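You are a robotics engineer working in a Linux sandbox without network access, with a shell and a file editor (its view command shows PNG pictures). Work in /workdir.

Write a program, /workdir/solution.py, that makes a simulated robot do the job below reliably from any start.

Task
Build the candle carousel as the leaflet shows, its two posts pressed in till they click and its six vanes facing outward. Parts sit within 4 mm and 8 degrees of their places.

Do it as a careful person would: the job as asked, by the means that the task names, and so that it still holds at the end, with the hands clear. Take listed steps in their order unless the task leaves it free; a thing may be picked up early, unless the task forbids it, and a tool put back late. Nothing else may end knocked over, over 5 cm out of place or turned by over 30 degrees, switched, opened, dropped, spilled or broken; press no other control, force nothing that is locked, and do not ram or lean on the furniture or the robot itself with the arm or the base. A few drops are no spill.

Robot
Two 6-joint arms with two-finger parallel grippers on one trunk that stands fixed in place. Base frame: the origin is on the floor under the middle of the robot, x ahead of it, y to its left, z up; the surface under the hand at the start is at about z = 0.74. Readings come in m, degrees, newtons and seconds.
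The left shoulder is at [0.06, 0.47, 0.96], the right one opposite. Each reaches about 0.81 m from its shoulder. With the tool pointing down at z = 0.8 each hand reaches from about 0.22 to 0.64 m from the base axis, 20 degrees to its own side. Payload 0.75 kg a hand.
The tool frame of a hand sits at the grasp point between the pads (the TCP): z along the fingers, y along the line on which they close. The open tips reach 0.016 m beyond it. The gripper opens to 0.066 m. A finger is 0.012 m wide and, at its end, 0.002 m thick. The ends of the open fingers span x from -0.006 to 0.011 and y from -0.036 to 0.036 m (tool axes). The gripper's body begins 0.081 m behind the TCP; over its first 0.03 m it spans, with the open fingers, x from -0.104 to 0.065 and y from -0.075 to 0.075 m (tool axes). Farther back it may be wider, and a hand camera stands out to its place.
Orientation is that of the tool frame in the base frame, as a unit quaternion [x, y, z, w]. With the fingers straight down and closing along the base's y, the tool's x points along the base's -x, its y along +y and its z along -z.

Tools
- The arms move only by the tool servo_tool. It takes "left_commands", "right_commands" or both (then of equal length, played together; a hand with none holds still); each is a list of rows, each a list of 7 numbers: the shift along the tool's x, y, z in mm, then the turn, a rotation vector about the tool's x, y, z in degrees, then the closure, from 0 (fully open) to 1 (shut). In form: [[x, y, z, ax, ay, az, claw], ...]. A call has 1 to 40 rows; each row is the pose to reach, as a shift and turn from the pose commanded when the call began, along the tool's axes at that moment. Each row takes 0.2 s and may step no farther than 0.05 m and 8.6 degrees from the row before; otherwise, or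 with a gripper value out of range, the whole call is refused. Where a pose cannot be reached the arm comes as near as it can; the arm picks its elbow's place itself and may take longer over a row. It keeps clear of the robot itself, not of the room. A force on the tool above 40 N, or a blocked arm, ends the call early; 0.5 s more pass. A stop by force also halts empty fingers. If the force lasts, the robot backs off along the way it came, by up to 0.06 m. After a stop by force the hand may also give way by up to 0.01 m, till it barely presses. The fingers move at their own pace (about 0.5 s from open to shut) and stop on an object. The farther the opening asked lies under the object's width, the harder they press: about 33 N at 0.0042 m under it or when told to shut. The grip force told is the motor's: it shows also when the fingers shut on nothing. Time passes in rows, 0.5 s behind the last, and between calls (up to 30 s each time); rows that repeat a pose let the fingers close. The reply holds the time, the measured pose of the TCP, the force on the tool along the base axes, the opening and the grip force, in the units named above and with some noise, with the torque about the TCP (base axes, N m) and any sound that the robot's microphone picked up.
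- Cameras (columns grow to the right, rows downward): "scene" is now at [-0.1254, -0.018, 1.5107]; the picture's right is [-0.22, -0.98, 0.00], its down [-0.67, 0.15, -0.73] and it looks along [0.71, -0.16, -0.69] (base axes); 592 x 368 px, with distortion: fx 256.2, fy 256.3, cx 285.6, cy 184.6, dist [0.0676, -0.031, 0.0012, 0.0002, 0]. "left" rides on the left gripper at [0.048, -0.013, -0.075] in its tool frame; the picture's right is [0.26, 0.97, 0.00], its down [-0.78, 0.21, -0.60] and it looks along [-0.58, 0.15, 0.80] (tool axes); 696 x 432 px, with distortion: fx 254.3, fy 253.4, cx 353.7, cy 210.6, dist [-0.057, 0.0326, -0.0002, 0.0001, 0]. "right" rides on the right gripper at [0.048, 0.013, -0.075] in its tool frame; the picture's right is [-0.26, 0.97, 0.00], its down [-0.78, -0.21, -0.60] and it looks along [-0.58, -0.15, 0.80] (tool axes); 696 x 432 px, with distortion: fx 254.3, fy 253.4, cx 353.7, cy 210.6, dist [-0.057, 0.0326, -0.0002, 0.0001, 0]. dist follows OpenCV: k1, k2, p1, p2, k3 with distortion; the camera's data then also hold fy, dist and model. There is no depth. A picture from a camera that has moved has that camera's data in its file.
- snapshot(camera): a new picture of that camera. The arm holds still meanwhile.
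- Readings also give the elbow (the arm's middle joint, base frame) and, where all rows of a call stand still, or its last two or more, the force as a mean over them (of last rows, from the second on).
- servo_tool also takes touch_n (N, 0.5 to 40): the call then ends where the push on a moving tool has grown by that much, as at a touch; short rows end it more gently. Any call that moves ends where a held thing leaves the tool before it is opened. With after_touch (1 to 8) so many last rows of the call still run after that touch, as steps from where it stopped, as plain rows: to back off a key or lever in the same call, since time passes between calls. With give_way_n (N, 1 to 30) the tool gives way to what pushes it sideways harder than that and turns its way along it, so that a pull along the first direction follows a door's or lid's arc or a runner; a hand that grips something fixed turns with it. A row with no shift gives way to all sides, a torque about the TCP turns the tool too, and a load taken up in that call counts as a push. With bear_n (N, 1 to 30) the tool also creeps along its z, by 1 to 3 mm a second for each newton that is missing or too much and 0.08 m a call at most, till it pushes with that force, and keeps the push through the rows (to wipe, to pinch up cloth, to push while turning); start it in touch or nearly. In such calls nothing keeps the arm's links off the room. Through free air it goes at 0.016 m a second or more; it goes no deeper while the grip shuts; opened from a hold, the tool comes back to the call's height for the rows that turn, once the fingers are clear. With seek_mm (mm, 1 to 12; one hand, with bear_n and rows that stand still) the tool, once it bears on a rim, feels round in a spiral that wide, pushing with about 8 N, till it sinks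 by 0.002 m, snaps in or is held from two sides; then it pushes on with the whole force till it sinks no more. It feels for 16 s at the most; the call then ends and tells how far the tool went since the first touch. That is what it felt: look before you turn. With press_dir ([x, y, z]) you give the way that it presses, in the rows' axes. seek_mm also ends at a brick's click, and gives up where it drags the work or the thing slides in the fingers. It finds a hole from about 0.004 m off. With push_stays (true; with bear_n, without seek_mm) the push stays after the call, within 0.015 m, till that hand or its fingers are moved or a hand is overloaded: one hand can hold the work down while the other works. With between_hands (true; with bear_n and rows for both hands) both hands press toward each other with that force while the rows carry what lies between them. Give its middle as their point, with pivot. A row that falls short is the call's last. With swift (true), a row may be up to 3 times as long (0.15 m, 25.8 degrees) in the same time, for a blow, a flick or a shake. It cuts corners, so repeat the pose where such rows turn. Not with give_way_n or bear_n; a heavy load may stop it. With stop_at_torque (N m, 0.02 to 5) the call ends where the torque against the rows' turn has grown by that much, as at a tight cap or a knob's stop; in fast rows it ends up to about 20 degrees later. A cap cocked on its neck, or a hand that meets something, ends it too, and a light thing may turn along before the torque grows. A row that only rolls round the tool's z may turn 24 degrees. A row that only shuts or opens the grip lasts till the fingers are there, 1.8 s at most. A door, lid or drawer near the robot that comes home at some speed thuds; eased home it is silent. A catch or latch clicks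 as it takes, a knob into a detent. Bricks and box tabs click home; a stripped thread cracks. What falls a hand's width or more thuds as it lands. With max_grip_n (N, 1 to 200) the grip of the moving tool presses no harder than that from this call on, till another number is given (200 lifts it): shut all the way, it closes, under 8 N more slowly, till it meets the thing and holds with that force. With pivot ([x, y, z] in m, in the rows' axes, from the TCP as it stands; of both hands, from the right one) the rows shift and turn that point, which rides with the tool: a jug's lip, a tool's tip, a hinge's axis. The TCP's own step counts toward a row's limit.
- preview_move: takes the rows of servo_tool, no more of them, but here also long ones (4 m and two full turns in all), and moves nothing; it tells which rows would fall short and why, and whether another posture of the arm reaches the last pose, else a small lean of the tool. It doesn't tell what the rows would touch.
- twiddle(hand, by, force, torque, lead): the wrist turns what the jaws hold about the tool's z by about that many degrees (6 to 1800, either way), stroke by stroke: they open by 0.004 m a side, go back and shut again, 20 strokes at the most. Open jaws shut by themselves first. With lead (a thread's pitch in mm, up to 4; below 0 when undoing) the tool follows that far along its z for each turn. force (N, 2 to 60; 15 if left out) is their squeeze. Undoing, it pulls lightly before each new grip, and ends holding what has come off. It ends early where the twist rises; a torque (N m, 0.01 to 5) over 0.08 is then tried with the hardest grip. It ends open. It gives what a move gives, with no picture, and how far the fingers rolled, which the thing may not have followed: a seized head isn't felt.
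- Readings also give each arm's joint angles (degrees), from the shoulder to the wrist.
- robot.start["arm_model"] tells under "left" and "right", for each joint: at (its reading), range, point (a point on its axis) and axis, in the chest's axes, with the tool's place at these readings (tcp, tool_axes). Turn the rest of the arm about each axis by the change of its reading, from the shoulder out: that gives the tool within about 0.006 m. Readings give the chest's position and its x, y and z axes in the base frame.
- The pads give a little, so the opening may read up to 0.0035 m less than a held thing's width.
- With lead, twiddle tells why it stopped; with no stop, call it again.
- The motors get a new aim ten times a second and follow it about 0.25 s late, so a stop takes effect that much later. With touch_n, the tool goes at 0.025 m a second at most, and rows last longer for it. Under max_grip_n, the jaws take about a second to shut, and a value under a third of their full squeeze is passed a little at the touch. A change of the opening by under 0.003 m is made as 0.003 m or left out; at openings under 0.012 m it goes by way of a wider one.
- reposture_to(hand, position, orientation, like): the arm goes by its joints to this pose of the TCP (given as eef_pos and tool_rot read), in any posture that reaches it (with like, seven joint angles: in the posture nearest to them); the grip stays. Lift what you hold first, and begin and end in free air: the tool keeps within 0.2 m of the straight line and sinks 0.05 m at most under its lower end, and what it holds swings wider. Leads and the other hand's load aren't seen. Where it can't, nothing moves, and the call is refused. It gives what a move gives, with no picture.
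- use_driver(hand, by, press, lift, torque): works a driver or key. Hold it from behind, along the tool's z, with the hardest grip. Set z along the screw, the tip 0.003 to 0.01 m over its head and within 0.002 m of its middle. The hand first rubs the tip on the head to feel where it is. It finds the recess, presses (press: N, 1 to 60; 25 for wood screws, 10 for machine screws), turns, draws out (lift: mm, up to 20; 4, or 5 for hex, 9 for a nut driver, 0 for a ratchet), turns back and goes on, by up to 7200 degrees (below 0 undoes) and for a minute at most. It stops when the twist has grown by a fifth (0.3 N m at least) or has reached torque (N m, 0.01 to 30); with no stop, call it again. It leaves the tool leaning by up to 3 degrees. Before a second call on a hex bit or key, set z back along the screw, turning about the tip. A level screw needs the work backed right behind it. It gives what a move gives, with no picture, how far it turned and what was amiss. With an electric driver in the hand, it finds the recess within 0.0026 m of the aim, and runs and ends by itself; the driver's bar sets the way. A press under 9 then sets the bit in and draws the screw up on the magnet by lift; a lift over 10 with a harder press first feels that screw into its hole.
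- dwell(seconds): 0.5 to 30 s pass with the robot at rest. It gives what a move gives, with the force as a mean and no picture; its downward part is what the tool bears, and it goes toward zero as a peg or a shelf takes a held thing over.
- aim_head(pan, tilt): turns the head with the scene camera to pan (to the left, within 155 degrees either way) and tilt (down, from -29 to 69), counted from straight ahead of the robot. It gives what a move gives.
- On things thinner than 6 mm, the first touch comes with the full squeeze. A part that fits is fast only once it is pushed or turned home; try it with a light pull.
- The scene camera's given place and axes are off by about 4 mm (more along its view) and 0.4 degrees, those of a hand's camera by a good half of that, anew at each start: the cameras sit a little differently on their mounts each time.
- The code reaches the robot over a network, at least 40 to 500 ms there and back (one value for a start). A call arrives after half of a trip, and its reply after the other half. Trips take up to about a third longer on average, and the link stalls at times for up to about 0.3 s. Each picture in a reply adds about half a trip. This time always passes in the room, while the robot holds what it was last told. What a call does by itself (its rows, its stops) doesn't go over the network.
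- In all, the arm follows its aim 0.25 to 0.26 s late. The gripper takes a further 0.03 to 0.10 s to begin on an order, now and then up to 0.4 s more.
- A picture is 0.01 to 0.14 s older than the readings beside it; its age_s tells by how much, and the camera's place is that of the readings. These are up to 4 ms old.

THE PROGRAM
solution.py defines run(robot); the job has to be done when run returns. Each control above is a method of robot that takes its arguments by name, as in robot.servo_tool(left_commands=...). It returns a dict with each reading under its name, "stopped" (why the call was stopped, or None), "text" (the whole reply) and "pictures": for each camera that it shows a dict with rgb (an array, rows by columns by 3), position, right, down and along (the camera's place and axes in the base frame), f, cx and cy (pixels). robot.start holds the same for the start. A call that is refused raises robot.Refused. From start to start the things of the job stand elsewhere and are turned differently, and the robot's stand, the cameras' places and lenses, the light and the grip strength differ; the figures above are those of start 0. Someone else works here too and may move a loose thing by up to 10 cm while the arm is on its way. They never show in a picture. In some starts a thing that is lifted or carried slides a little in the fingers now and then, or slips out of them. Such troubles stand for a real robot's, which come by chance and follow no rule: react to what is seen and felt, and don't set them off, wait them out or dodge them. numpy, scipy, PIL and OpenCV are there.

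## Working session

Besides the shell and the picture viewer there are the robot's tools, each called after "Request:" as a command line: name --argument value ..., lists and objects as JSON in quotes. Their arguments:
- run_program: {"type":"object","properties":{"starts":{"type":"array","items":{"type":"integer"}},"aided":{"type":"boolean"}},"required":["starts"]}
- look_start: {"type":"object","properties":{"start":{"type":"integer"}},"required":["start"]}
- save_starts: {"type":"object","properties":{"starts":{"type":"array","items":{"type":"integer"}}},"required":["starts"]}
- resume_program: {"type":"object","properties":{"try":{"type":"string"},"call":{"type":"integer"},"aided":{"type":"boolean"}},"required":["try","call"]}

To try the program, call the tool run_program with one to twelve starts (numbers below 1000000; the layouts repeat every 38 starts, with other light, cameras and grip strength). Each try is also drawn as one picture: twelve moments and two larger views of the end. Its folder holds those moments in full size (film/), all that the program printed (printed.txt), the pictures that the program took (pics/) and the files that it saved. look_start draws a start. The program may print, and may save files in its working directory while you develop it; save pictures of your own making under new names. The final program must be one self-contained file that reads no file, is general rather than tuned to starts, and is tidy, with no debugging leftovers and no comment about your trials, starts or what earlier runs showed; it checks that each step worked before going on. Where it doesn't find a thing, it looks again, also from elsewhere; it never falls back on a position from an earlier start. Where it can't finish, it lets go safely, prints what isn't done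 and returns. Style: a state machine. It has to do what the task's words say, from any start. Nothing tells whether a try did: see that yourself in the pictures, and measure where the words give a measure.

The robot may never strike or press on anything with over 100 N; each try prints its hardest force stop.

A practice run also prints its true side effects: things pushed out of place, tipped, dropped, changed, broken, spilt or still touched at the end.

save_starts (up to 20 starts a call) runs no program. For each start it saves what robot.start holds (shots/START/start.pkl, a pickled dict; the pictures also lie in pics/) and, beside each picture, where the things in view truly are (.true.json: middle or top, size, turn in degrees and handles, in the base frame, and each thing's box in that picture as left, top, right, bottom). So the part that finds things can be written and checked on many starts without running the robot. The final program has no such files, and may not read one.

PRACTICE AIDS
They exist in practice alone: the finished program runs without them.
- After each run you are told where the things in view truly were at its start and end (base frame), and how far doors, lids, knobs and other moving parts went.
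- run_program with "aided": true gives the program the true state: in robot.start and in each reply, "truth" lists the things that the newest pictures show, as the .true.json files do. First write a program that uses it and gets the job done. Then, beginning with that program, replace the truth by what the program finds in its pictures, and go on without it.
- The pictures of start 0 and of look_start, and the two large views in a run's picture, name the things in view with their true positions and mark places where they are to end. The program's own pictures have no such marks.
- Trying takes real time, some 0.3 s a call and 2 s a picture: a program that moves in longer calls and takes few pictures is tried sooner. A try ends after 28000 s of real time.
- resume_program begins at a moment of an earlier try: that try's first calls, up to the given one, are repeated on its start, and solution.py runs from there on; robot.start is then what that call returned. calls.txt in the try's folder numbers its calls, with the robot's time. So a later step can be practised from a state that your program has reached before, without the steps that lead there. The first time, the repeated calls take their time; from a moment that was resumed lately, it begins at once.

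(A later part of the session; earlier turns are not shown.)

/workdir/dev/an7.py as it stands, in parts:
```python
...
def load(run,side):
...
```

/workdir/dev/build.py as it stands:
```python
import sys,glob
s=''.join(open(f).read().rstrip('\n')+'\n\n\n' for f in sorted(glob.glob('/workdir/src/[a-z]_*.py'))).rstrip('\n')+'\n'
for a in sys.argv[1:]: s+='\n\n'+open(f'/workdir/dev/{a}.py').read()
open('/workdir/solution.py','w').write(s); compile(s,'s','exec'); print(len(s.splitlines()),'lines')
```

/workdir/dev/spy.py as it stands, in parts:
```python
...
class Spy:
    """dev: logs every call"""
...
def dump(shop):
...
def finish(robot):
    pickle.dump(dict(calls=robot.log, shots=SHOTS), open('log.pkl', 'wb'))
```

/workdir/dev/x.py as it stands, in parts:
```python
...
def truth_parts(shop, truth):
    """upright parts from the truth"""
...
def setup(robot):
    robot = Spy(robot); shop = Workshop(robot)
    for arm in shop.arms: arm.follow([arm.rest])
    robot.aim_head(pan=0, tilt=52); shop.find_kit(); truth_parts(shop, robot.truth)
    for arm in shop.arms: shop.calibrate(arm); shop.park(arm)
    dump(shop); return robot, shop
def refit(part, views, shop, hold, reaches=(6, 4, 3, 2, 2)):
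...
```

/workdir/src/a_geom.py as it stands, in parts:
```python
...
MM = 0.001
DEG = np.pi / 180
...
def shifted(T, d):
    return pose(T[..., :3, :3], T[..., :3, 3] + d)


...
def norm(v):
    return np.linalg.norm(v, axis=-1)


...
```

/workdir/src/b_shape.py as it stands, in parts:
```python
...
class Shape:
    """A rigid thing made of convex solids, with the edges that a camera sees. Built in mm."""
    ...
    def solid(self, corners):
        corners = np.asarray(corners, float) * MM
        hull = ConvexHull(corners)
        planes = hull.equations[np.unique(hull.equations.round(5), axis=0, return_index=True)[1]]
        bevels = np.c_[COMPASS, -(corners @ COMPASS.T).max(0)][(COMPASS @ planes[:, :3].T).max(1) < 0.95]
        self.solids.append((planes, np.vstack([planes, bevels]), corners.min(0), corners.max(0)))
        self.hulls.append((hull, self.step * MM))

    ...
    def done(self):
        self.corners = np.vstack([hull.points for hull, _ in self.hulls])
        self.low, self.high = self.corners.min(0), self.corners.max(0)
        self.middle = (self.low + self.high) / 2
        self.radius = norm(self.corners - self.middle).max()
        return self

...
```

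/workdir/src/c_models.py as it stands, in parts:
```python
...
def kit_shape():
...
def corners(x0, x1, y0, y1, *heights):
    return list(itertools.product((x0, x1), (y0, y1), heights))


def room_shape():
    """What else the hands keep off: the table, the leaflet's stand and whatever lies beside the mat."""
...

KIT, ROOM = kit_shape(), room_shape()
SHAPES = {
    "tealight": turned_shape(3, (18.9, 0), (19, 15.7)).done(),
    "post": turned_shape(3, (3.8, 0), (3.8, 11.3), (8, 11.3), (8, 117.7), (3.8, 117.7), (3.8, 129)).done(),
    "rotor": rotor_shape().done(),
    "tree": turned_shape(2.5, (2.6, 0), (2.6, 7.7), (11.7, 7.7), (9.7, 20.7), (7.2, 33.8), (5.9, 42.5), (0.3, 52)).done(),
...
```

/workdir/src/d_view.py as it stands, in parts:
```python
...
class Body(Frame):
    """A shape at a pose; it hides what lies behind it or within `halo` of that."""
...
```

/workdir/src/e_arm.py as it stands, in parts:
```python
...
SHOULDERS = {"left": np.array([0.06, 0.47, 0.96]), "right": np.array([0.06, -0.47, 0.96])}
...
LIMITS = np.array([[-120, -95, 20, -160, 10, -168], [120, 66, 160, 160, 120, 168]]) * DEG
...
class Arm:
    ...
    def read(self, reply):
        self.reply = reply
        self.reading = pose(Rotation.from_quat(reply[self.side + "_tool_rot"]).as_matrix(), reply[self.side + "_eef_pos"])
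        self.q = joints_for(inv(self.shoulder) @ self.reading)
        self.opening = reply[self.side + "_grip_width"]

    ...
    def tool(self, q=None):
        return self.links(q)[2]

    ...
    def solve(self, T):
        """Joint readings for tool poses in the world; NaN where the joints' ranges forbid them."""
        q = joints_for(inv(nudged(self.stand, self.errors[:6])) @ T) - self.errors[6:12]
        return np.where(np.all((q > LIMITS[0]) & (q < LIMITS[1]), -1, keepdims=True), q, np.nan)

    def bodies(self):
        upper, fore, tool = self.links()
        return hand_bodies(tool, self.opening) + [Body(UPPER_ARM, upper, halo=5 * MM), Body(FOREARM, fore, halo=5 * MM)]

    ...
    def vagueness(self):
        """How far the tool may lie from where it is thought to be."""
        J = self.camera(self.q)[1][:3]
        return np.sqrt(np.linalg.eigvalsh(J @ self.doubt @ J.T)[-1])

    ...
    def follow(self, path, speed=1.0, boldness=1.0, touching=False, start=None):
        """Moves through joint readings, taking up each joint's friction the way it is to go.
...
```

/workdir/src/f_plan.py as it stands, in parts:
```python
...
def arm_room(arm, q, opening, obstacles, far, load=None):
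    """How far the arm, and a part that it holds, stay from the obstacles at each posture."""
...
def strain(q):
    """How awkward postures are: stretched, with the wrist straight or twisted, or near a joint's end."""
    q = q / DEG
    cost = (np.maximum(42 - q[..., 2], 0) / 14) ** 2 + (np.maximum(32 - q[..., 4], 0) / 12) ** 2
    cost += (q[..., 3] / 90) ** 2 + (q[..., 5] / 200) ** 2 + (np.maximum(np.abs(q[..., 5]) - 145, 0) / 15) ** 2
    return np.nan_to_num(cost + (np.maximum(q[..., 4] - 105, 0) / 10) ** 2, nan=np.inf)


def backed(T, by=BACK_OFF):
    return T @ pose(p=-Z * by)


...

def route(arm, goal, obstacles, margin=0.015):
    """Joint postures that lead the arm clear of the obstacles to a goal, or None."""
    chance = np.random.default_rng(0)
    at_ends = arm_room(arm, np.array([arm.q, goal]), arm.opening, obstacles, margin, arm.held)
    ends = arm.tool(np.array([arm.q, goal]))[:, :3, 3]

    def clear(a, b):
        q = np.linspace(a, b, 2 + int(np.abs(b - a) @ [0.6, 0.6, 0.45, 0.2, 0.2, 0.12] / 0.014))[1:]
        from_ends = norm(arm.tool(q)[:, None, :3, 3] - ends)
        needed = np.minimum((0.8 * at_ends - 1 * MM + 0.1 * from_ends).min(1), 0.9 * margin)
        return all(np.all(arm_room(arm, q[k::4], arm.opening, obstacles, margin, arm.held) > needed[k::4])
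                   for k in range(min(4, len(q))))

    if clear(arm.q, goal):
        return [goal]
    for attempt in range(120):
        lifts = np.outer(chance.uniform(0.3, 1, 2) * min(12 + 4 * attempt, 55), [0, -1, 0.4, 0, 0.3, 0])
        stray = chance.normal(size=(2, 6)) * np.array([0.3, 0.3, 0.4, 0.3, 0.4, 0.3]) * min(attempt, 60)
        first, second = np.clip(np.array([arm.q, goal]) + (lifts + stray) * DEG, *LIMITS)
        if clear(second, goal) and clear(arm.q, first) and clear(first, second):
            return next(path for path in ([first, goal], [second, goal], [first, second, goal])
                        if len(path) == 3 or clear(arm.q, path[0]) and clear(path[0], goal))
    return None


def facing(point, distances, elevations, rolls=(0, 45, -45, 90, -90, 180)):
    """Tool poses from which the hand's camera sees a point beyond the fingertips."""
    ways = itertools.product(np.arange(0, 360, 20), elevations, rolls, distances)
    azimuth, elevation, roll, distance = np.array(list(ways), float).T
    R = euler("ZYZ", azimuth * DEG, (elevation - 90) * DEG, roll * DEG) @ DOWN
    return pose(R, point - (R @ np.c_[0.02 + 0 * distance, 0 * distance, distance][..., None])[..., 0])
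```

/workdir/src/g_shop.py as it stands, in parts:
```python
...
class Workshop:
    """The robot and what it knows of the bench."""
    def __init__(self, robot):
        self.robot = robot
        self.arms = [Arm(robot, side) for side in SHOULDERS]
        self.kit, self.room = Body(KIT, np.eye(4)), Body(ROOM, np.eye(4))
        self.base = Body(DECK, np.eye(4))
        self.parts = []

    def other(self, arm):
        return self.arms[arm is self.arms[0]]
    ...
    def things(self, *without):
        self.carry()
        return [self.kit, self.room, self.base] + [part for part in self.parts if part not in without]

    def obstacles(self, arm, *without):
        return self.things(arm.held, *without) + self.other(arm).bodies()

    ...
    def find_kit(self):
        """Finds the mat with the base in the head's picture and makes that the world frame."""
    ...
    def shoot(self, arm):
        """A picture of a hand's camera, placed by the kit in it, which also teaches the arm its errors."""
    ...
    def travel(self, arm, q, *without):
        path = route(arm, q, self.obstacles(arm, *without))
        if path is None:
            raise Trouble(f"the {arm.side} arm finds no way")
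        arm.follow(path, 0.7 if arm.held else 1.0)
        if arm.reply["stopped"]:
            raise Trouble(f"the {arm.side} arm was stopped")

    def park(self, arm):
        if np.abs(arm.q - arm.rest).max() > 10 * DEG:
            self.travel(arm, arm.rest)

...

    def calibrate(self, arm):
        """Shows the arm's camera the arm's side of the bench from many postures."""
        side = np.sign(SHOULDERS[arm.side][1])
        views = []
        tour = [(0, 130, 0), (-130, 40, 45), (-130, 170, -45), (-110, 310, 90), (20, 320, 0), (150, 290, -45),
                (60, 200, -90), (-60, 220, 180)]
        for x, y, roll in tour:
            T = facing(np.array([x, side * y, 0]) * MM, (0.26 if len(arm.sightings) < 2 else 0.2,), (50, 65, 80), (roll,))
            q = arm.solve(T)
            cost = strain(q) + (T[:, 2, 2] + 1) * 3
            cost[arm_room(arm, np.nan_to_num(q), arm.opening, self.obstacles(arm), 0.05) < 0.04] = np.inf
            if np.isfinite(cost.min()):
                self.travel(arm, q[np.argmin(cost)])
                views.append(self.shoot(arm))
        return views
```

Request:
run_program --starts '[36,11]' --aided true

```text
start 36: the program ran to its end; ended at 286 s after 205 calls; force stops 0; side effects: carousel post is still touched; picture: runs/016_start36/film.png
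truly, at the start (base frame, m): red tealight middle [0.333, -0.104, 0.757], turned -159.0 degrees; red tealight middle [0.314, 0.023, 0.757], turned -106.0 degrees; red tealight middle [0.316, 0.15, 0.757], turned 57.0 degrees; red tealight middle [0.402, 0.132, 0.757], turned -90.0 degrees; carousel rotor middle [0.475, 0.232, 0.829], turned -90.0 degrees; little tree middle [0.58, 0.157, 0.784], turned -90.0 degrees; little tree middle [0.58, 0.107, 0.784], turned -90.0 degrees; bridge bar middle [0.59, -0.283, 0.765], turned -90.0 degrees; vane hub middle [0.495, 0.117, 0.768], turned -90.0 degrees; carousel vane middle [0.371, -0.208, 0.767], turned 0.0 degrees; carousel vane middle [0.371, -0.273, 0.767], turned 0.0 degrees; carousel vane middle [0.424, -0.333, 0.771], turned -3.0 degrees; carousel vane middle [0.486, -0.208, 0.767], turned 0.0 degrees; carousel vane middle [0.468, -0.294, 0.765], turned 163.0 degrees; carousel vane middle [0.334, -0.418, 0.754], turned -1.0 degrees; carousel post middle [0.58, 0.262, 0.817], turned -90.0 degrees
truly, at the end (base frame, m): red tealight middle [0.333, -0.104, 0.757], turned -159.0 degrees; red tealight middle [0.314, 0.023, 0.757], turned -106.0 degrees; red tealight middle [0.316, 0.15, 0.757], turned 57.0 degrees; red tealight middle [0.402, 0.132, 0.757], turned -90.0 degrees; carousel rotor middle [0.475, 0.232, 0.829], turned -90.0 degrees; little tree middle [0.58, 0.157, 0.784], turned -90.0 degrees; little tree middle [0.58, 0.107, 0.784], turned -90.0 degrees; bridge bar middle [0.59, -0.283, 0.765], turned -90.0 degrees; vane hub middle [0.495, 0.117, 0.768], turned -90.0 degrees; carousel vane middle [0.371, -0.208, 0.767], turned 0.0 degrees; carousel vane middle [0.371, -0.273, 0.767], turned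 0.0 degrees; carousel vane middle [0.423, -0.334, 0.771], turned -5.0 degrees; carousel vane middle [0.486, -0.208, 0.767], turned 0.0 degrees; carousel vane middle [0.47, -0.303, 0.766], turned 164.0 degrees; carousel vane middle [0.334, -0.418, 0.754], turned -1.0 degrees; carousel post middle [0.473, 0.009, 0.83], turned -115.0 degrees
-0.1   1.22 -0.43] seen [-0.    0.8  -0.13] slid [-0.04 -0.15  0.09] ag 0.84 F [-1.7, 0.1, 4.6] bias [-1.23  0.21 -1.08] 
8 10 read [-0.47 -0.67 -0.48] seen [-0.16 -0.97 -0.37] slid [-0.06  0.05 -0.08] ag 0.85 F [2.0, -0.7, 2.5] bias [-1.23 -0.11 -1.08] 
8 11 read [-1.64  0.97 -1.38] seen [-1.23  0.76 -0.83] slid [ 0.05  0.1  -0.05] ag 0.89 F [-4.7, 3.1, 5.8] bias [-1.16  0.28 -1.08] 
8 12 read [0.82 0.55 0.4 ] seen [1.29 0.45 0.87] slid [-0.07  0.01 -0.41] ag 0.89 F [0.5, -0.2, 4.9] bias [-0.67 -0.03 -1.08] 
8 13 read [-0.03  1.12  0.33] seen [0.61 0.58 0.66] slid [ 0.01 -0.02  0.2 ] ag 0.92 F [-0.5, 2.1, 4.3] bias [-1.19 -0.2  -1.08] 
8 14 read [ 0.03 -0.29 -0.18] seen [ 0.25 -0.19  0.16] slid [-0.07 -0.03 -0.22] ag 0.88 F [-0.4, -0.3, 4.1] bias [-1.43 -0.44 -1.08] 
8 15 read [-0.64 -0.12 -0.51] seen [-0.4  -0.46 -0.48] slid [ 0.26 -0.02  0.08] ag 0.90 F [-1.8, 1.4, 4.7] bias [-1.53 -0.36 -1.08] 
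-8 0 read [-0.78  0.49  5.37] seen [-0.81  0.82  5.84] slid [ 0.24  0.14 -0.29] ag 0.86 F [-0.1, 0.4, 3.0] bias [0. 0. 0.] 
-8 1 read [ 1.06 -0.23  3.41] seen [ 1.34 -0.31  3.71] slid [ 0.21  0.08 -0.17] ag 0.85 F [-0.8, 1.0, 2.8] bias [ 0.64 -0.66 -2.27] 
-8 2 read [-0.37 -1.13  0.07] seen [ 0.18 -1.42  0.57] slid [ 0.1  -0.16  0.02] ag 0.85 F [-2.3, 2.0, 6.4] bias [-0.43 -0.41 -2.84] 
-8 3 read [-1.52 -0.68 -1.05] seen [-0.99 -0.64 -0.57] slid [ 0.08  0.12 -0.22] ag 0.86 F [-1.3, 0.3, 4.8] bias [-0.5   0.16 -2.84] 
-8 4 read [-1.37 -0.68 -1.18] seen [-0.89 -0.72 -0.77] slid [ 0.21  0.01 -0.31] ag 0.87 F [-1.8, 2.2, 4.8] bias [-0.11  0.42 -2.84] 
-8 5 read [-0.66 -1.58 -0.25] seen [ 0.12 -1.85  0.24] slid [-0.19  0.15  0.14] ag 0.86 F [-0.8, -0.2, 5.1] bias [ 0.25  0.71 -2.84] 
-8 6 read [-0.75 -0.85 -1.23] seen [-0.5  -0.74 -0.87] slid [ 0.23 -0.08 -0.16] ag 0.85 F [-1.4, 0.2, 4.7] bias [ 0.2   1.45 -2.84] 
-8 7 read [-1.1  -1.96 -0.12] seen [-0.58 -2.08  0.28] slid [ 0.06 -0.06 -0.11] ag 0.88 F [-1.1, 1.0, 4.9] bias [ 0.41  1.74 -2.84] 
-8 8 read [-1.21  0.48 -1.27] seen [-1.    0.38 -1.03] slid [ 0.    0.04 -0.12] ag 0.86 F [-0.1, 0.3, 3.2] bias [ 0.64  2.58 -2.84] 
-8 9 read [ 0.09  0.73 -1.15] seen [ 0.18  0.33 -0.67] slid [ 0.05 -0.18 -0.26] ag 0.86 F [-1.2, -0.3, 4.0] bias [ 1.04  2.42 -2.84] 
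-8 10 read [ 0.37  0.76 -0.05] seen [1.09 0.23 0.54] slid [-0.34  0.05  0.3 ] ag 0.87 F [-2.0, 1.8, 5.9] bias [ 0.97  2.29 -2.84] 
-8 11 read [-0.32  1.   -0.93] seen [-0.1   0.96 -0.49] slid [ 0.17 -0.03  0.06] ag 0.86 F [-3.0, 2.6, 6.6] bias [ 0.53  2.2  -2.84]

start 11: the program ran to its end; ended at 179 s after 77 calls; force stops 0; side effects: carousel tree on the floor; carousel vane is still touched; picture: runs/016_start11/film.png
truly, at the start (base frame, m): red tealight middle [0.315, -0.043, 0.757], turned -78.0 degrees; red tealight middle [0.327, 0.298, 0.757], turned 40.0 degrees; red tealight middle [0.32, 0.022, 0.757], turned -22.0 degrees; red tealight middle [0.379, 0.398, 0.755], turned -47.0 degrees; carousel rotor middle [0.672, 0.34, 0.829], turned -168.0 degrees; little tree middle [0.58, 0.257, 0.784], turned -90.0 degrees; little tree middle [0.58, 0.207, 0.784], turned -90.0 degrees; bridge bar middle [0.59, -0.183, 0.765], turned -90.0 degrees; vane hub middle [0.431, 0.243, 0.768], turned 141.0 degrees; carousel vane middle [0.37, -0.307, 0.754], turned 18.0 degrees; carousel vane middle [0.371, -0.173, 0.767], turned 0.0 degrees; carousel vane middle [0.371, -0.238, 0.767], turned 0.0 degrees; carousel vane middle [0.486, -0.108, 0.767], turned 0.0 degrees; carousel vane middle [0.372, -0.123, 0.772], turned 154.0 degrees; carousel vane middle [0.517, -0.226, 0.761], turned 2.0 degrees; carousel post middle [0.58, 0.362, 0.817], turned -90.0 degrees
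truly, at the end (base frame, m): red tealight middle [0.315, -0.043, 0.757], turned -78.0 degrees; red tealight middle [0.327, 0.298, 0.757], turned 40.0 degrees; red tealight middle [0.32, 0.022, 0.757], turned -22.0 degrees; red tealight middle [0.379, 0.398, 0.755], turned -47.0 degrees; carousel rotor middle [0.672, 0.34, 0.829], turned -168.0 degrees; little tree middle [0.58, 0.207, 0.784], turned -90.0 degrees; bridge bar middle [0.59, -0.183, 0.765], turned -90.0 degrees; vane hub middle [0.431, 0.243, 0.768], turned 141.0 degrees; carousel vane middle [0.37, -0.307, 0.754], turned 18.0 degrees; carousel vane middle [0.373, 0.041, 0.979], turned 24.0 degrees; carousel vane middle [0.371, -0.238, 0.767], turned 0.0 degrees; carousel vane middle [0.486, -0.108, 0.767], turned 0.0 degrees; carousel vane middle [0.372, -0.123, 0.772], turned 154.0 degrees; carousel vane middle [0.517, -0.226, 0.761], turned 2.0 degrees; carousel post middle [0.58, 0.362, 0.817], turned -90.0 degrees; carousel post middle [0.58, 0.312, 0.817], turned -90.0 degrees
state 38 t=71.2
pick tree left cost 0.33568004136497204 tip [-1.71  0.   19.3 ] z [-0.34  0.   -0.94] x [-0.94  0.    0.34]
  fit tree n=[41] moved [ 0.36  0.1   0.04 -0.05  0.03 -0.  ] sd [0.38 0.32 0.49 0.73 0.73 5.  ] agree 0.93 33
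  at grasp [-0.02  0.49  2.72  0.06  0.16  0.18]
  closed 0.0165 31.0 [ 0.48  0.6   2.21  0.04 -0.03  0.31]
  lifted [-0.12 -0.33  0.54 -0.37 -0.09 -0.05] 0.0165
  inhand tree n=[47] slid [ 0.06  0.2  -0.19] [-0.47 -0.29 -0.21] sd [0.71 0.56 1.9  1.22 1.16 2.  ] agree 0.73 12 open 0.0165
trouble the right arm finds no way
   [56] servo_tool: heard: thud, thud, thud
pick vane right cost 0.09401131332063553 tip [ 0.  0. 23.] z [ 0.  0. -1.] x [-1.  0.  0.]
  fit vane n=[60] moved [ 0.54 -0.01 -0.08  0.34  0.49  0.32] sd [0.44 0.51 0.48 0.83 0.55 0.48] agree 0.81 96
  at grasp [-0.81 -1.53 -0.39 -0.25  0.16 -0.02]
  closed 0.0109 30.8 [-0.61 -0.13 -0.79 -0.13  0.16  0.44]
  lifted [ 0.72  0.38 -0.91  0.1  -0.02  0.42] 0.0109
  inhand vane n=[66] slid [-0.08 -0.27  0.09] [ 0.35 -0.41 -0.21] sd [0.76 0.59 1.18 1.39 0.77 0.59] agree 0.76 42 open 0.0109
  inhand vane n=[68, 70, 72, 74, 76] slid [-0.71 -0.35 -2.16] [-2.04  1.04 -0.29] sd [0.18 0.21 0.19 0.47 0.28 0.33] agree 0.66 396 open 0.0109
Traceback (most recent call last):
  File "solution.py", line 1286, in run
    (pecks if shop.base.T[1, 3] > 0 else shows)(robot, shop)
    ~~~~~~~~~~~~~~~~~~~~~~~~~~~~~~~~~~~~~~~~~~~^^^^^^^^^^^^^
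  File "solution.py", line 1280, in shows
    T = np.array([pose(s[:3, :3], (at[0] * MM, at[1] * MM, .03)) @ inv(p.grasp) for s in TURNS]); q = arm.solve(T); shop.travel(arm, q[np.argmin(strain(q))])
                                                                                                                    ~~~~~~~~~~~^^^^^^^^^^^^^^^^^^^^^^^^^^^^^^
  File "solution.py", line 1041, in travel
    path = route(arm, q, self.obstacles(arm, *without))
  File "solution.py", line 901, in route
    if clear(arm.q, goal):
       ~~~~~^^^^^^^^^^^^^
  File "solution.py", line 895, in clear
    q = np.linspace(a, b, 2 + int(np.abs(b - a) @ [0.6, 0.6, 0.45, 0.2, 0.2, 0.12] / 0.014))[1:]
                              ~~~^^^^^^^^^^^^^^^^^^^^^^^^^^^^^^^^^^^^^^^^^^^^^^^^^^^^^^^^^^
ValueError: cannot convert float NaN to integer
```

```bash
cd /workdir; cut -c1-200 runs/016_start36/printed.txt; cut -c1-220 runs/016_start11/printed.txt | grep -v "at grasp\|lifted"
```

```text
state 38 t=71.4
pick post left cost 0.07599875578415331 tip [ 2.05  0.   54.36] z [ 0.34  0.   -0.94] x [-0.94  0.   -0.34]
  fit post n=[41] moved [-0.07  0.44 -0.09 -0.04 -0.32 -0.  ] sd [1.25 0.51 0.4  0.3  0.66 5.  ] agree 0.87 95
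  at grasp [ 0.81  0.99  0.58 -0.09 -0.29  0.28]
  closed 0.0144 33.2 [ 1.42  0.49 -0.22 -0.2  -0.26  0.26]
  lifted [-0.91 -0.41 -3.98  0.16  0.68 -0.17] 0.0144
  inhand post n=[47] slid [0.59 0.58 0.38] [ 0.27 -1.04  0.25] sd [0.7  0.31 0.24 0.31 0.9  1.98] agree 0.77 74 open 0.0144
  inhand post n=[50, 52] slid [-0.04 -0.31  0.78] [ 0.15  0.73 -0.15] sd [0.27 0.33 0.15 0.23 0.22 1.99] agree 0.79 140 open 0.0144
state 52 t=98.7
0 0 read [-0.17 -0.79  6.83] seen [ 1.15 -1.68  6.87] slid [-1.08  0.26  0.31] ag 0.80 F [1.1, -1.0, 2.6] bias [0. 0. 0.] 
0 1 read [-0.06  1.28  3.39] seen [0.45 1.03 3.46] slid [0.23 0.13 0.04] ag 0.83 F [1.2, -1.3, 2.6] bias [-0.92  1.34 -3.1 ] 
0 2 read [-0.5   0.2  -1.86] seen [ 0.1  -0.22 -2.56] slid [-0.16  0.01  0.11] ag 0.85 F [0.2, -1.0, 3.9] bias [-1.28  0.51 -3.47] IN
0 3 read [-1.79  1.18 -4.84] seen [-0.64  0.37 -4.55] slid [-0.74  0.15  0.12] ag 0.88 F [0.5, 0.6, 2.7] bias [-1.32  0.6  -3.47] IN
0 4 read [-0.8  -0.35 -1.1 ] seen [-0.51 -0.31 -0.77] slid [ 0.18  0.08 -0.18] ag 0.91 F [-2.6, 3.9, 5.9] bias [-1.06  0.46 -3.47] 
0 5 read [-0.3   0.56 -3.98] seen [-0.23  0.48 -3.85] slid [ 0.44  0.   -0.08] ag 0.87 F [0.7, -0.3, 3.6] bias [-0.86  0.58 -3.47] IN
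0 6 read [ 0.17 -1.9  -0.94] seen [-1.03 -0.03 -0.48] slid [ 2.8   0.19 -1.2 ] ag 0.88 F [2.1, -2.3, 7.7] bias [-0.77  0.39 -3.47] 
0 7 read [-1.53  0.6  -5.08] seen [-1.43  0.64 -4.85] slid [ 0.51  0.23 -0.36] ag 0.90 F [-0.9, 0.8, 2.4] bias [-0.36  0.4  -3.47] IN
0 8 read [-0.04  0.25 -0.8 ] seen [-0.28  0.44 -0.07] slid [ 1.16  0.   -0.68] ag 0.89 F [-4.3, 4.8, 6.1] bias [ 0.22  0.15 -3.47] 
0 9 read [ 3.34 -4.42 -0.23] seen [ 0.23 -1.33  0.59] slid [ 4.23  0.14 -2.46] ag 0.83 F [2.2, -1.9, 8.6] bias [ 0.33 -0.03 -3.47] 
0 10 read [ 1.76 -2.27  0.2 ] seen [ 0.41 -0.87  0.55] slid [ 2.14  0.11 -1.4 ] ag 0.85 F [1.7, -2.4, 7.2] bias [ 0.24  0.5  -3.47] 
0 11 read [ 0.98 -1.56 -0.  ] seen [ 0.79 -1.14  0.59] slid [ 1.57 -0.04 -1.13] ag 0.87 F [-1.3, 1.1, 4.6] bias [ 0.07  0.85 -3.47] 
0 12 read [ 1.59 -1.46  0.09] seen [ 0.81 -0.37  0.58] slid [ 1.61  0.11 -1.21] ag 0.87 F [1.9, -0.4, 5.4] bias [-0.24  1.3  -3.47] 
0 13 read [-0.85  1.19 -3.22] seen [-1.52  1.2  -5.27] slid [ 0.51 -0.6  -0.09] ag 0.87 F [-1.2, 2.1, 3.3] bias [-0.57  1.45 -3.47] IN
0 14 read [ 0.89 -1.51 -0.56] seen [ 0.65  0.12 -0.13] slid [ 1.41  0.83 -1.14] ag 0.86 F [-0.2, -0.2, 5.7] bias [ 0.04  0.97 -3.47] 
0 15 read [-0.12 -1.02 -0.79] seen [-0.09 -0.38 -0.5 ] slid [ 1.    0.05 -0.8 ] ag 0.85 F [-0.7, 1.4, 5.9] bias [-0.22  0.93 -3.47] 
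0 16 read [ 1.74 -1.7   0.15] seen [ 2.22 -1.65  0.58] slid [ 0.13  0.18 -0.27] ag 0.85 F [0.3, 0.6, 6.9] bias [-0.18  1.08 -3.47] 
0 17 read [-0.84  0.96 -2.6 ] seen [-0.51  0.51 -2.73] slid [0.1  0.03 0.09] ag 0.89 F [2.6, -1.1, 2.7] bias [-1.07  1.74 -3.47] IN
0 18 read [ 0.36  0.34 -0.14] seen [0.52 0.3  0.38] slid [ 0.52 -0.16 -0.46] ag 0.84 F [-1.0, 3.1, 6.5] bias [-0.87  1.54 -3.47] 
0 19 read [ 0.4   0.64 -0.98] seen [ 0.15  1.15 -0.47] slid [ 0.96  0.12 -0.92] ag 0.86 F [-0.2, 1.8, 5.2] bias [-1.08  1.42 -3.47] 
0 20 read [-1.12  0.19 -1.61] seen [-0.73  0.15 -1.13] slid [ 0.21  0.02 -0.26] ag 0.83 F [-1.8, 2.2, 6.2] bias [-1.14  0.96 -3.47] 
0 21 read [-0.71  0.04 -1.73] seen [-0.47 -0.1  -1.32] slid [ 0.2   0.13 -0.1 ] ag 0.84 F [-0.9, 1.3, 5.0] bias [-0.85  0.9  -3.47] 
8 0 read [-0.53  0.57  6.12] seen [-0.18  0.35  6.48] slid [ 0.12 -0.06 -0.08] ag 0.87 F [-0.5, 0.5, 1.8] bias [0. 0. 0.] 
8 1 read [-0.62  0.9   1.71] seen [-0.23  0.43  0.88] slid [-0.16  0.07  0.23] ag 0.88 F [-2.1, 1.4, 3.2] bias [ 0.14 -0.28 -2.78] 
8 2 read [ 0.6  -0.57  0.22] seen [ 0.55 -0.71  0.78] slid [ 0.6  -0.24 -0.55] ag 0.87 F [1.2, 0.2, 6.8] bias [ 0.32 -0.62 -1.08] 
8 3 read [ 1.71 -0.05  0.43] seen [ 2.05 -0.39  0.81] slid [ 0.09  0.01 -0.17] ag 0.88 F [0.1, 0.8, 5.1] bias [ 0.1  -0.34 -1.08] 
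8 4 read [0.32 0.43 0.04] seen [0.5  0.04 0.42] slid [ 0.23 -0.   -0.16] ag 0.88 F [-0.7, 1.9, 5.3] bias [-0.72 -0.18 -1.08] 
8 5 read [-1.19  0.27 -1.22] seen [-0.82  0.05 -0.87] slid [ 0.19 -0.01 -0.03] ag 0.83 F [-1.3, 1.0, 5.9] bias [-0.92 -0.2  -1.08] 
8 6 read [-0.39 -0.04 -0.52] seen [ 0.34 -0.34 -0.11] slid [ 0.02 -0.09 -0.26] ag 0.87 F [1.0, 0.0, 4.3] bias [-0.59 -0.22 -1.08] 
8 7 read [-0.18 -1.15 -0.41] seen [ 0.35 -1.38  0.11] slid [0.11 0.14 0.01] ag 0.86 F [0.4, 0.7, 4.2] bias [-0.73 -0.08 -1.08] 
8 8 read [ 0.57  1.   -0.1 ] seen [0.89 0.65 0.49] slid [ 0.02 -0.11 -0.08] ag 0.89 F [-0.2, 0.1, 4.0] bias [-0.87  0.47 -1.08] 
8 9 read [-0.1   1.22 -0.43] seen [-0.    0.8  -0.13] slid [-0.04 -0.15  0.09] ag 0.84 F [-1.7, 0.1, 4.6] bias [-1.23  0.21 -1.08] 
8 10 read [-0.47 -0.67 -0.48] seen [-0.16 -0.97 -0.37] slid [-0.06  0.05 -0.08] ag 0.85 F [2.0, -0.7, 2.5] bias [-1.23 -0.11 -1.08] 
8 11 read [-1.64  0.97 -1.38] seen [-1.23  0.76 -0.83] slid [ 0.05  0.1  -0.05] ag 0.89 F [-4.7, 3.1, 5.8] bias [-1.16  0.28 -1.08] 
8 12 read [0.82 0.55 0.4 ] seen [1.29 0.45 0.87] slid [-0.07  0.01 -0.41] ag 0.89 F [0.5, -0.2, 4.9] bias [-0.67 -0.03 -1.08] 
8 13 read [-0.03  1.12  0.33] seen [0.61 0.58 0.66] slid [ 0.01 -0.02  0.2 ] ag 0.92 F [-0.5, 2.1, 4.3] bias [-1.19 -0.2  -1.08] 
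8 14 read [ 0.03 -0.29 -0.18] seen [ 0.25 -0.19  0.16] slid [-0.07 -0.03 -0.22] ag 0.88 F [-0.4, -0.3, 4.1] bias [-1.43 -0.44 -1.08] 
8 15 read [-0.64 -0.12 -0.51] seen [-0.4  -0.46 -0.48] slid [ 0.26 -0.02  0.08] ag 0.90 F [-1.8, 1.4, 4.7] bias [-1.53 -0.36 -1.08] 
-8 0 read [-0.78  0.49  5.37] seen [-0.81  0.82  5.84] slid [ 0.24  0.14 -0.29] ag 0.86 F [-0.1, 0.4, 3.0] bias [0. 0. 0.] 
-8 1 read [ 1.06 -0.23  3.41] seen [ 1.34 -0.31  3.71] slid [ 0.21  0.08 -0.17] ag 0.85 F [-0.8, 1.0, 2.8] bias [ 0.64 -0.66 -2.27] 
-8 2 read [-0.37 -1.13  0.07] seen [ 0.18 -1.42  0.57] slid [ 0.1  -0.16  0.02] ag 0.85 F [-2.3, 2.0, 6.4] bias [-0.43 -0.41 -2.84] 
-8 3 read [-1.52 -0.68 -1.05] seen [-0.99 -0.64 -0.57] slid [ 0.08  0.12 -0.22] ag 0.86 F [-1.3, 0.3, 4.8] bias [-0.5   0.16 -2.84] 
-8 4 read [-1.37 -0.68 -1.18] seen [-0.89 -0.72 -0.77] slid [ 0.21  0.01 -0.31] ag 0.87 F [-1.8, 2.2, 4.8] bias [-0.11  0.42 -2.84] 
-8 5 read [-0.66 -1.58 -0.25] seen [ 0.12 -1.85  0.24] slid [-0.19  0.15  0.14] ag 0.86 F [-0.8, -0.2, 5.1] bias [ 0.25  0.71 -2.84] 
-8 6 read [-0.75 -0.85 -1.23] seen [-0.5  -0.74 -0.87] slid [ 0.23 -0.08 -0.16] ag 0.85 F [-1.4, 0.2, 4.7] bias [ 0.2   1.45 -2.84] 
-8 7 read [-1.1  -1.96 -0.12] seen [-0.58 -2.08  0.28] slid [ 0.06 -0.06 -0.11] ag 0.88 F [-1.1, 1.0, 4.9] bias [ 0.41  1.74 -2.84] 
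-8 8 read [-1.21  0.48 -1.27] seen [-1.    0.38 -1.03] slid [ 0.    0.04 -0.12] ag 0.86 F [-0.1, 0.3, 3.2] bias [ 0.64  2.58 -2.84] 
-8 9 read [ 0.09  0.73 -1.15] seen [ 0.18  0.33 -0.67] slid [ 0.05 -0.18 -0.26] ag 0.86 F [-1.2, -0.3, 4.0] bias [ 1.04  2.42 -2.84] 
-8 10 read [ 0.37  0.76 -0.05] seen [1.09 0.23 0.54] slid [-0.34  0.05  0.3 ] ag 0.87 F [-2.0, 1.8, 5.9] bias [ 0.97  2.29 -2.84] 
-8 11 read [-0.32  1.   -0.93] seen [-0.1   0.96 -0.49] slid [ 0.17 -0.03  0.06] ag 0.86 F [-3.0, 2.6, 6.6] bias [ 0.53  2.2  -2.84] 
state 38 t=71.2
pick tree left cost 0.33568004136497204 tip [-1.71  0.   19.3 ] z [-0.34  0.   -0.94] x [-0.94  0.    0.34]
  fit tree n=[41] moved [ 0.36  0.1   0.04 -0.05  0.03 -0.  ] sd [0.38 0.32 0.49 0.73 0.73 5.  ] agree 0.93 33
  closed 0.0165 31.0 [ 0.48  0.6   2.21  0.04 -0.03  0.31]
  inhand tree n=[47] slid [ 0.06  0.2  -0.19] [-0.47 -0.29 -0.21] sd [0.71 0.56 1.9  1.22 1.16 2.  ] agree 0.73 12 open 0.0165
trouble the right arm finds no way
   [56] servo_tool: heard: thud, thud, thud
pick vane right cost 0.09401131332063553 tip [ 0.  0. 23.] z [ 0.  0. -1.] x [-1.  0.  0.]
  fit vane n=[60] moved [ 0.54 -0.01 -0.08  0.34  0.49  0.32] sd [0.44 0.51 0.48 0.83 0.55 0.48] agree 0.81 96
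  closed 0.0109 30.8 [-0.61 -0.13 -0.79 -0.13  0.16  0.44]
  inhand vane n=[66] slid [-0.08 -0.27  0.09] [ 0.35 -0.41 -0.21] sd [0.76 0.59 1.18 1.39 0.77 0.59] agree 0.76 42 open 0.0109
  inhand vane n=[68, 70, 72, 74, 76] slid [-0.71 -0.35 -2.16] [-2.04  1.04 -0.29] sd [0.18 0.21 0.19 0.47 0.28 0.33] agree 0.66 396 open 0.0109
Traceback (most recent call last):
  File "solution.py", line 1286, in run
    (pecks if shop.base.T[1, 3] > 0 else shows)(robot, shop)
    ~~~~~~~~~~~~~~~~~~~~~~~~~~~~~~~~~~~~~~~~~~~^^^^^^^^^^^^^
  File "solution.py", line 1280, in shows
    T = np.array([pose(s[:3, :3], (at[0] * MM, at[1] * MM, .03)) @ inv(p.grasp) for s in TURNS]); q = arm.solve(T); shop.travel(arm, q[np.argmin(strain(q))])
                                                                                                                    ~~~~~~~~~~~^^^^^^^^^^^^^^^^^^^^^^^^^^^^^^
  File "solution.py", line 1041, in travel
    path = route(arm, q, self.obstacles(arm, *without))
  File "solution.py", line 901, in route
    if clear(arm.q, goal):
       ~~~~~^^^^^^^^^^^^^
  File "solution.py", line 895, in clear
    q = np.linspace(a, b, 2 + int(np.abs(b - a) @ [0.6, 0.6, 0.45, 0.2, 0.2, 0.12] / 0.014))[1:]
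                              ~~~^^^^^^^^^^^^^^^^^^^^^^^^^^^^^^^^^^^^^^^^^^^^^^^^^^^^^^^^^^
ValueError: cannot convert float NaN to integer
```

```bash
cd /workdir
python - <<'EOF'
import json,glob,numpy as np
for s in range(38):
    T={}
    for f in glob.glob(f'shots/{s}/pics/*.true.json'):
        j=json.load(open(f)); j=j if isinstance(j,list) else j.get('things',j)
        for t in j: T[(t['name'],tuple(np.round(t['centre'],3)))]=t
    T=list(T.values()); b=[t for t in T if t['name']=='bridge bar'][0]['centre']; o=np.array([b[0]-.11,b[1]+.225,.749])
    f=lambda t:'%d,%d,%d/%d'%(*((np.array(t['centre'])-o)*1000),t['tilt'])
    print(s,'%+d'%(o[1]*1000),'V',' '.join(f(t) for t in T if 'l vane' in t['name']),'R',*[f(t) for t in T if 'rotor' in t['name']],'H',*[f(t) for t in T if 'hub' in t['name']], 'T',*[f(t) for t in T if 'tealight' in t['name'] and t['tilt']>3])
EOF
```

```text
0 -57 V -108,-150,18/2 -190,-304,5/79 -83,-320,12/90 -170,4,5/34 45,-203,12/90 -15,-317,12/90 R 12,341,79/0 H -40,184,19/0 T
1 -8 V -54,-207,22/90 -147,-243,11/27 -114,-40,12/90 11,-397,5/151 -166,0,12/90 -182,-344,13/107 R -63,267,79/0 H 204,284,19/0 T
2 +42 V -146,-357,4/57 -94,-195,12/90 -156,-33,12/90 6,-150,18/2 30,-228,12/90 49,-374,0/67 R -5,290,79/0 H 15,175,19/0 T 103,366,4/16
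3 -158 V -87,-172,12/90 -138,-64,12/90 -157,-225,15/42 208,-281,12/90 -147,-349,6/70 33,-304,12/90 R -8,392,64/24 H 15,175,19/0 T
4 -57 V -81,-215,12/90 -145,-280,11/26 5,-343,5/74 6,-150,18/2 6,-215,18/2 -158,-22,12/90 R -5,290,79/0 H 15,175,19/0 T -36,368,3/15
5 +42 V -156,-110,8/22 -108,-215,18/2 -117,-291,10/37 4,-343,12/90 -24,-150,17/3 51,-264,12/90 R 2,336,79/0 H 15,175,19/0 T
6 -57 V -108,-150,18/2 -145,-220,11/32 -108,-280,18/2 51,-162,12/90 -102,-395,5/151 45,-288,12/90 R -5,290,79/0 H 9,185,19/0 T
7 -57 V 5,-171,22/90 -94,-325,12/90 -168,14,12/90 186,-291,12/90 34,-380,7/90 63,-265,12/90 R 193,341,79/0 H 22,191,19/0 T 54,364,4/18
8 -57 V -195,-200,5/80 -95,-398,3/90 -140,-285,12/24 6,-150,18/2 30,-238,12/90 -20,-377,0/62 R -44,396,64/24 H 15,175,19/0 T
9 -108 V 11,-360,5/70 -60,-157,14/8 -157,-84,12/90 47,-118,12/90 34,-218,12/90 -79,-364,1/16 R -5,290,79/0 H -44,177,19/0 T
10 -158 V -166,-132,12/90 -137,-223,12/34 -72,-329,12/90 10,-143,9/58 193,-278,12/90 -51,-248,23/90 R 189,310,79/0 H 15,175,19/0 T -119,354,7/30
11 +42 V -109,-349,5/62 -108,-215,18/2 -108,-280,18/2 6,-150,18/2 -107,-165,23/90 37,-268,12/90 R 192,298,79/0 H -48,200,19/0 T -100,356,6/25
12 +42 V 69,-350,12/90 -108,-215,18/2 -170,-354,6/82 -174,-114,12/90 171,-287,12/90 10,-304,12/90 R -11,349,79/0 H 15,175,19/0 T
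13 -57 V -152,-186,10/37 -195,-354,-2/38 -112,-324,10/79 6,-150,18/2 18,-282,12/90 0,-370,0/56 R -30,341,79/0 H -38,206,19/0 T -158,362,4/19
14 +42 V 37,-353,6/70 -181,-245,13/103 -65,-310,14/7 39,-183,12/90 31,-276,12/90 -147,-155,11/34 R 12,376,65/35 H -20,184,19/0 T
15 -57 V -130,46,12/90 -103,-192,21/90 -52,-334,6/55 71,-158,12/90 -169,-91,12/90 20,-254,21/90 R 182,346,79/0 H 15,175,19/0 T -97,360,5/21 -166,363,4/18
16 +42 V 179,-262,12/90 -108,-215,18/2 -145,-368,7/90 6,-150,18/2 -12,-236,16/50 -23,-373,5/151 R 11,337,79/0 H -62,208,19/0 T -164,367,4/16
17 -57 V -96,-167,14/7 -131,-323,10/79 -108,-280,18/2 31,-158,12/90 -26,-378,1/79 -159,-48,12/90 R 24,401,64/24 H 15,175,19/0 T -169,365,4/17
18 -57 V -17,-154,11/29 -99,-251,21/90 -136,-371,0/57 34,-280,12/90 -157,-81,12/90 -12,-383,1/79 R 30,340,79/0 H 15,175,19/0 T
19 -8 V -73,-352,7/106 -41,-246,16/45 -137,-370,7/90 177,-306,12/90 -148,-72,12/90 21,-304,12/90 R -11,400,64/21 H -1,197,19/0 T -136,362,4/19
20 -57 V -163,-162,24/90 -95,-284,14/7 21,-361,6/80 -144,-17,12/90 -79,-147,12/90 19,-290,21/90 R 7,333,79/0 H 185,269,19/0 T
21 -57 V -81,-188,12/90 -143,-388,1/69 -69,-340,9/79 11,-172,12/90 -159,-4,12/90 9,-345,6/83 R 184,329,79/0 H -41,183,19/0 T 8,361,5/20
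22 -57 V -150,64,12/90 -80,-147,12/90 -169,-361,3/90 6,-150,18/2 -77,-349,5/69 47,-251,12/90 R 21,334,79/0 H 25,160,19/0 T
23 -158 V -135,-360,5/68 -108,-215,18/2 -169,-188,12/90 8,-153,22/90 -164,-91,10/79 10,-346,5/66 R 4,333,79/0 H 15,175,19/0 T
24 +42 V -86,-159,12/90 34,-363,7/90 -139,-322,12/90 -71,-371,1/79 50,-128,12/90 -92,-263,10/79 R 8,396,64/24 H -25,175,19/0 T
25 -57 V -149,-66,12/90 -108,-215,18/2 -108,-280,18/2 21,-174,12/90 -55,-358,5/67 50,-326,12/90 R 4,332,79/0 H 15,175,19/0 T -141,357,6/24
26 -158 V -108,-150,18/2 -71,-387,3/90 -103,-253,9/59 -159,-16,12/90 6,-215,18/2 14,-331,12/90 R -21,344,79/0 H 18,191,19/0 T
27 -57 V -128,-140,10/31 -108,-215,18/2 -147,-328,12/90 8,-218,22/90 -155,-72,12/90 38,-277,12/90 R -25,400,64/24 H 183,319,19/0 T
28 -57 V -73,-152,12/90 -163,-77,12/90 -102,-332,3/42 207,-271,12/90 -39,-368,7/90 6,-280,18/2 R -39,349,79/0 H 15,175,19/0 T -144,355,7/29
29 +42 V 31,-359,5/67 -89,-247,12/90 -100,-309,9/56 -161,-50,12/90 27,-258,12/90 48,-120,12/90 R -5,290,79/0 H 15,175,19/0 T
30 +42 V -130,-142,11/43 -188,-205,6/70 16,-294,21/90 138,-359,4/55 -37,-204,14/31 -46,-359,7/106 R -15,340,79/0 H -41,183,19/0 T -136,365,4/16
31 -8 V 40,-343,5/68 -149,-208,14/39 -109,-279,18/2 -32,-165,14/37 -168,-11,12/90 -47,-373,0/62 R -44,306,79/0 H 14,175,19/0 T 171,362,4/19
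32 +42 V -108,-150,18/2 -157,-244,19/62 -176,-150,12/90 -131,-398,3/90 -52,-222,24/90 7,-308,10/37 R -63,312,79/0 H 15,175,19/0 T
33 +42 V -152,53,12/90 -76,-272,12/90 67,-374,1/68 -83,-368,10/123 -151,-184,15/44 50,-237,12/90 R -5,290,79/0 H 15,175,19/0 T
34 -108 V -127,-201,15/43 32,-349,6/70 -123,-340,7/72 44,-145,12/90 3,-280,23/90 -59,-347,6/70 R -1,345,79/0 H 196,301,19/0 T
35 +42 V -48,-363,3/90 -146,-39,12/90 -108,-280,18/2 -73,-194,12/90 18,-257,20/90 179,-276,12/90 R 4,392,64/24 H 15,175,19/0 T
36 -57 V -108,-150,18/2 -108,-215,18/2 -55,-275,22/90 6,-150,18/2 -11,-236,16/48 -145,-360,5/62 R -5,290,79/0 H 15,175,19/0 T
37 -57 V 4,-173,12/90 -163,-172,12/90 -151,-60,12/90 46,-157,12/90 -125,-362,1/79 1,-317,12/90 R -5,290,79/0 H 200,292,19/0 T
```

```bash
cd /workdir; python - <<'EOF'
s=open('src/c_models.py').read()
s=s.replace('''KIT, ROOM = kit_shape(), room_shape()
''','''KIT, ROOM = kit_shape(), room_shape()
HAZE = Shape(100)  # where parts not yet found may stand
HAZE.solid(corners(-245, 300, -450, 450, 0, 165))
HAZE.done()
''')
open('src/c_models.py','w').write(s)
s=open('src/f_plan.py').read()
a=s.index('def route('); b=s.index('def facing(')
s=s[:a]+'''def route(arm, goal, obstacles, margin=0.015):
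    """Joint postures that lead the arm clear of the obstacles to a goal, or None."""
    chance = np.random.default_rng(0)
    levers = np.array([0.6, 0.6, 0.45, 0.2, 0.2, 0.12])
    ends = np.array([arm.q, goal])
    at_ends, places = arm_room(arm, ends, arm.opening, obstacles, margin, arm.held), arm.tool(ends)[:, :3, 3]

    def clear(a, b):
        q = np.linspace(a, b, 2 + int(np.abs(b - a) @ levers / 0.014))[1:]
        from_ends = norm(arm.tool(q)[:, None, :3, 3] - places)
        needed = np.minimum((0.8 * at_ends - 1 * MM + 0.1 * from_ends).min(1), 0.9 * margin)
        return all(np.all(arm_room(arm, q[k::4], arm.opening, obstacles, margin, arm.held) > needed[k::4])
                   for k in range(min(4, len(q))))

    def shortened(path):
        if len(path) < 3:
            return path[1:]
        k = next(k for k in range(len(path) - 1, 0, -1) if k == 1 or clear(path[0], path[k]))
        return [path[k]] + shortened(path[k:])

    if clear(*ends):
        return [goal]
    trees = [[[q]] for q in ends]  # the ways that lead out from either end
    for attempt in range(400):
        own, other = trees[attempt % 2], trees[1 - attempt % 2]
        way = own[chance.integers(len(own))]
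        if chance.random() < 0.5:
            T = backed(arm.tool(way[-1]), chance.uniform(0, 0.06))
            q = arm.solve(shifted(T, chance.normal(size=3) * 0.015 + Z * chance.uniform(0, 0.08)))
        else:
            lift = chance.uniform(0, 30) * np.array([0, -1, 0.4, 0, 0.3, 0])
            q = np.clip(way[-1] + (lift + chance.normal(size=6) * min(attempt / 4, 15)) * DEG, *LIMITS)
        if np.isfinite(q).all() and clear(way[-1], q):
            own.append(way + [q])
            for meet in (other[0], other[-1], max(other, key=lambda way: arm.tool(way[-1])[2, 3]))[:len(other)]:
                if clear(q, meet[-1]):
                    path = own[-1] + meet[::-1]
                    return shortened(path[::-1] if attempt % 2 else path)
    return None


'''+s[b:]
open('src/f_plan.py','w').write(s)
s=open('src/g_shop.py').read()
a=s.index('    def calibrate(')
s=s[:a]+'''    def survey(self, arm):
        """Shows the arm's camera the arm's side of the bench from many postures."""
        side = np.sign(SHOULDERS[arm.side][1])
        views = []
        tour = [(0, 130, 0), (-130, 20, 45), (-140, 170, -45), (-120, 340, 90), (20, 350, 0), (160, 300, -45),
                (60, 200, -90), (-60, 260, 180)]
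        for x, y, roll in tour:
            spot = np.array([x, side * y, 0]) * MM
            T = facing(spot, (0.17, 0.2, 0.23, 0.26, 0.29), (50, 65, 80), (roll,))
            q = arm.solve(T)
            cost = strain(q) + (T[:, 2, 2] + 1) * 3 + 20 * norm(T[:, :3, 3] - spot)
            margin = 0.02 + min(2 * arm.vagueness(), 0.04)
            cost[arm_room(arm, np.nan_to_num(q), arm.opening, self.obstacles(arm), margin + 0.01) < margin] = np.inf
            if np.isfinite(cost.min()):
                self.travel(arm, q[np.argmin(cost)])
                views.append(self.shoot(arm))
        self.park(arm)
        return views
'''
s=s.replace("        self.parts = []\n","        self.parts = []\n        self.unknown = [Body(HAZE, np.eye(4))]\n")
s=s.replace("return self.things(arm.held, *without) + self.other(arm).bodies()","return self.things(arm.held, *without) + self.unknown + self.other(arm).bodies()")
open('src/g_shop.py','w').write(s)
s=open('dev/x.py').read()
s=s.replace("robot.aim_head(pan=0, tilt=52); shop.find_kit(); truth_parts(shop, robot.truth)\n    for arm in shop.arms: shop.calibrate(arm); shop.park(arm)\n","robot.aim_head(pan=0, tilt=52); truth = robot.truth; shop.find_kit()\n    for arm in shop.arms: shop.survey(arm)\n    shop.unknown = []; truth_parts(shop, truth)\n")
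open('dev/x.py','w').write(s)
EOF
cat > dev/e7.py <<'EOF'
def run(robot):
    try:
        robot = Spy(robot); shop = Workshop(robot)
        for arm in shop.arms: arm.follow([arm.rest])
        robot.aim_head(pan=0, tilt=52); ok = shop.find_kit()
        for arm in shop.arms: shop.survey(arm)
        print(ok, [(len(a.sightings), round(a.vagueness() / MM, 2)) for a in shop.arms]); dump(shop)
    except Exception: traceback.print_exc(file=__import__('sys').stdout)
    finish(robot)
EOF
python dev/build.py spy e7
```

```text
1180 lines
```

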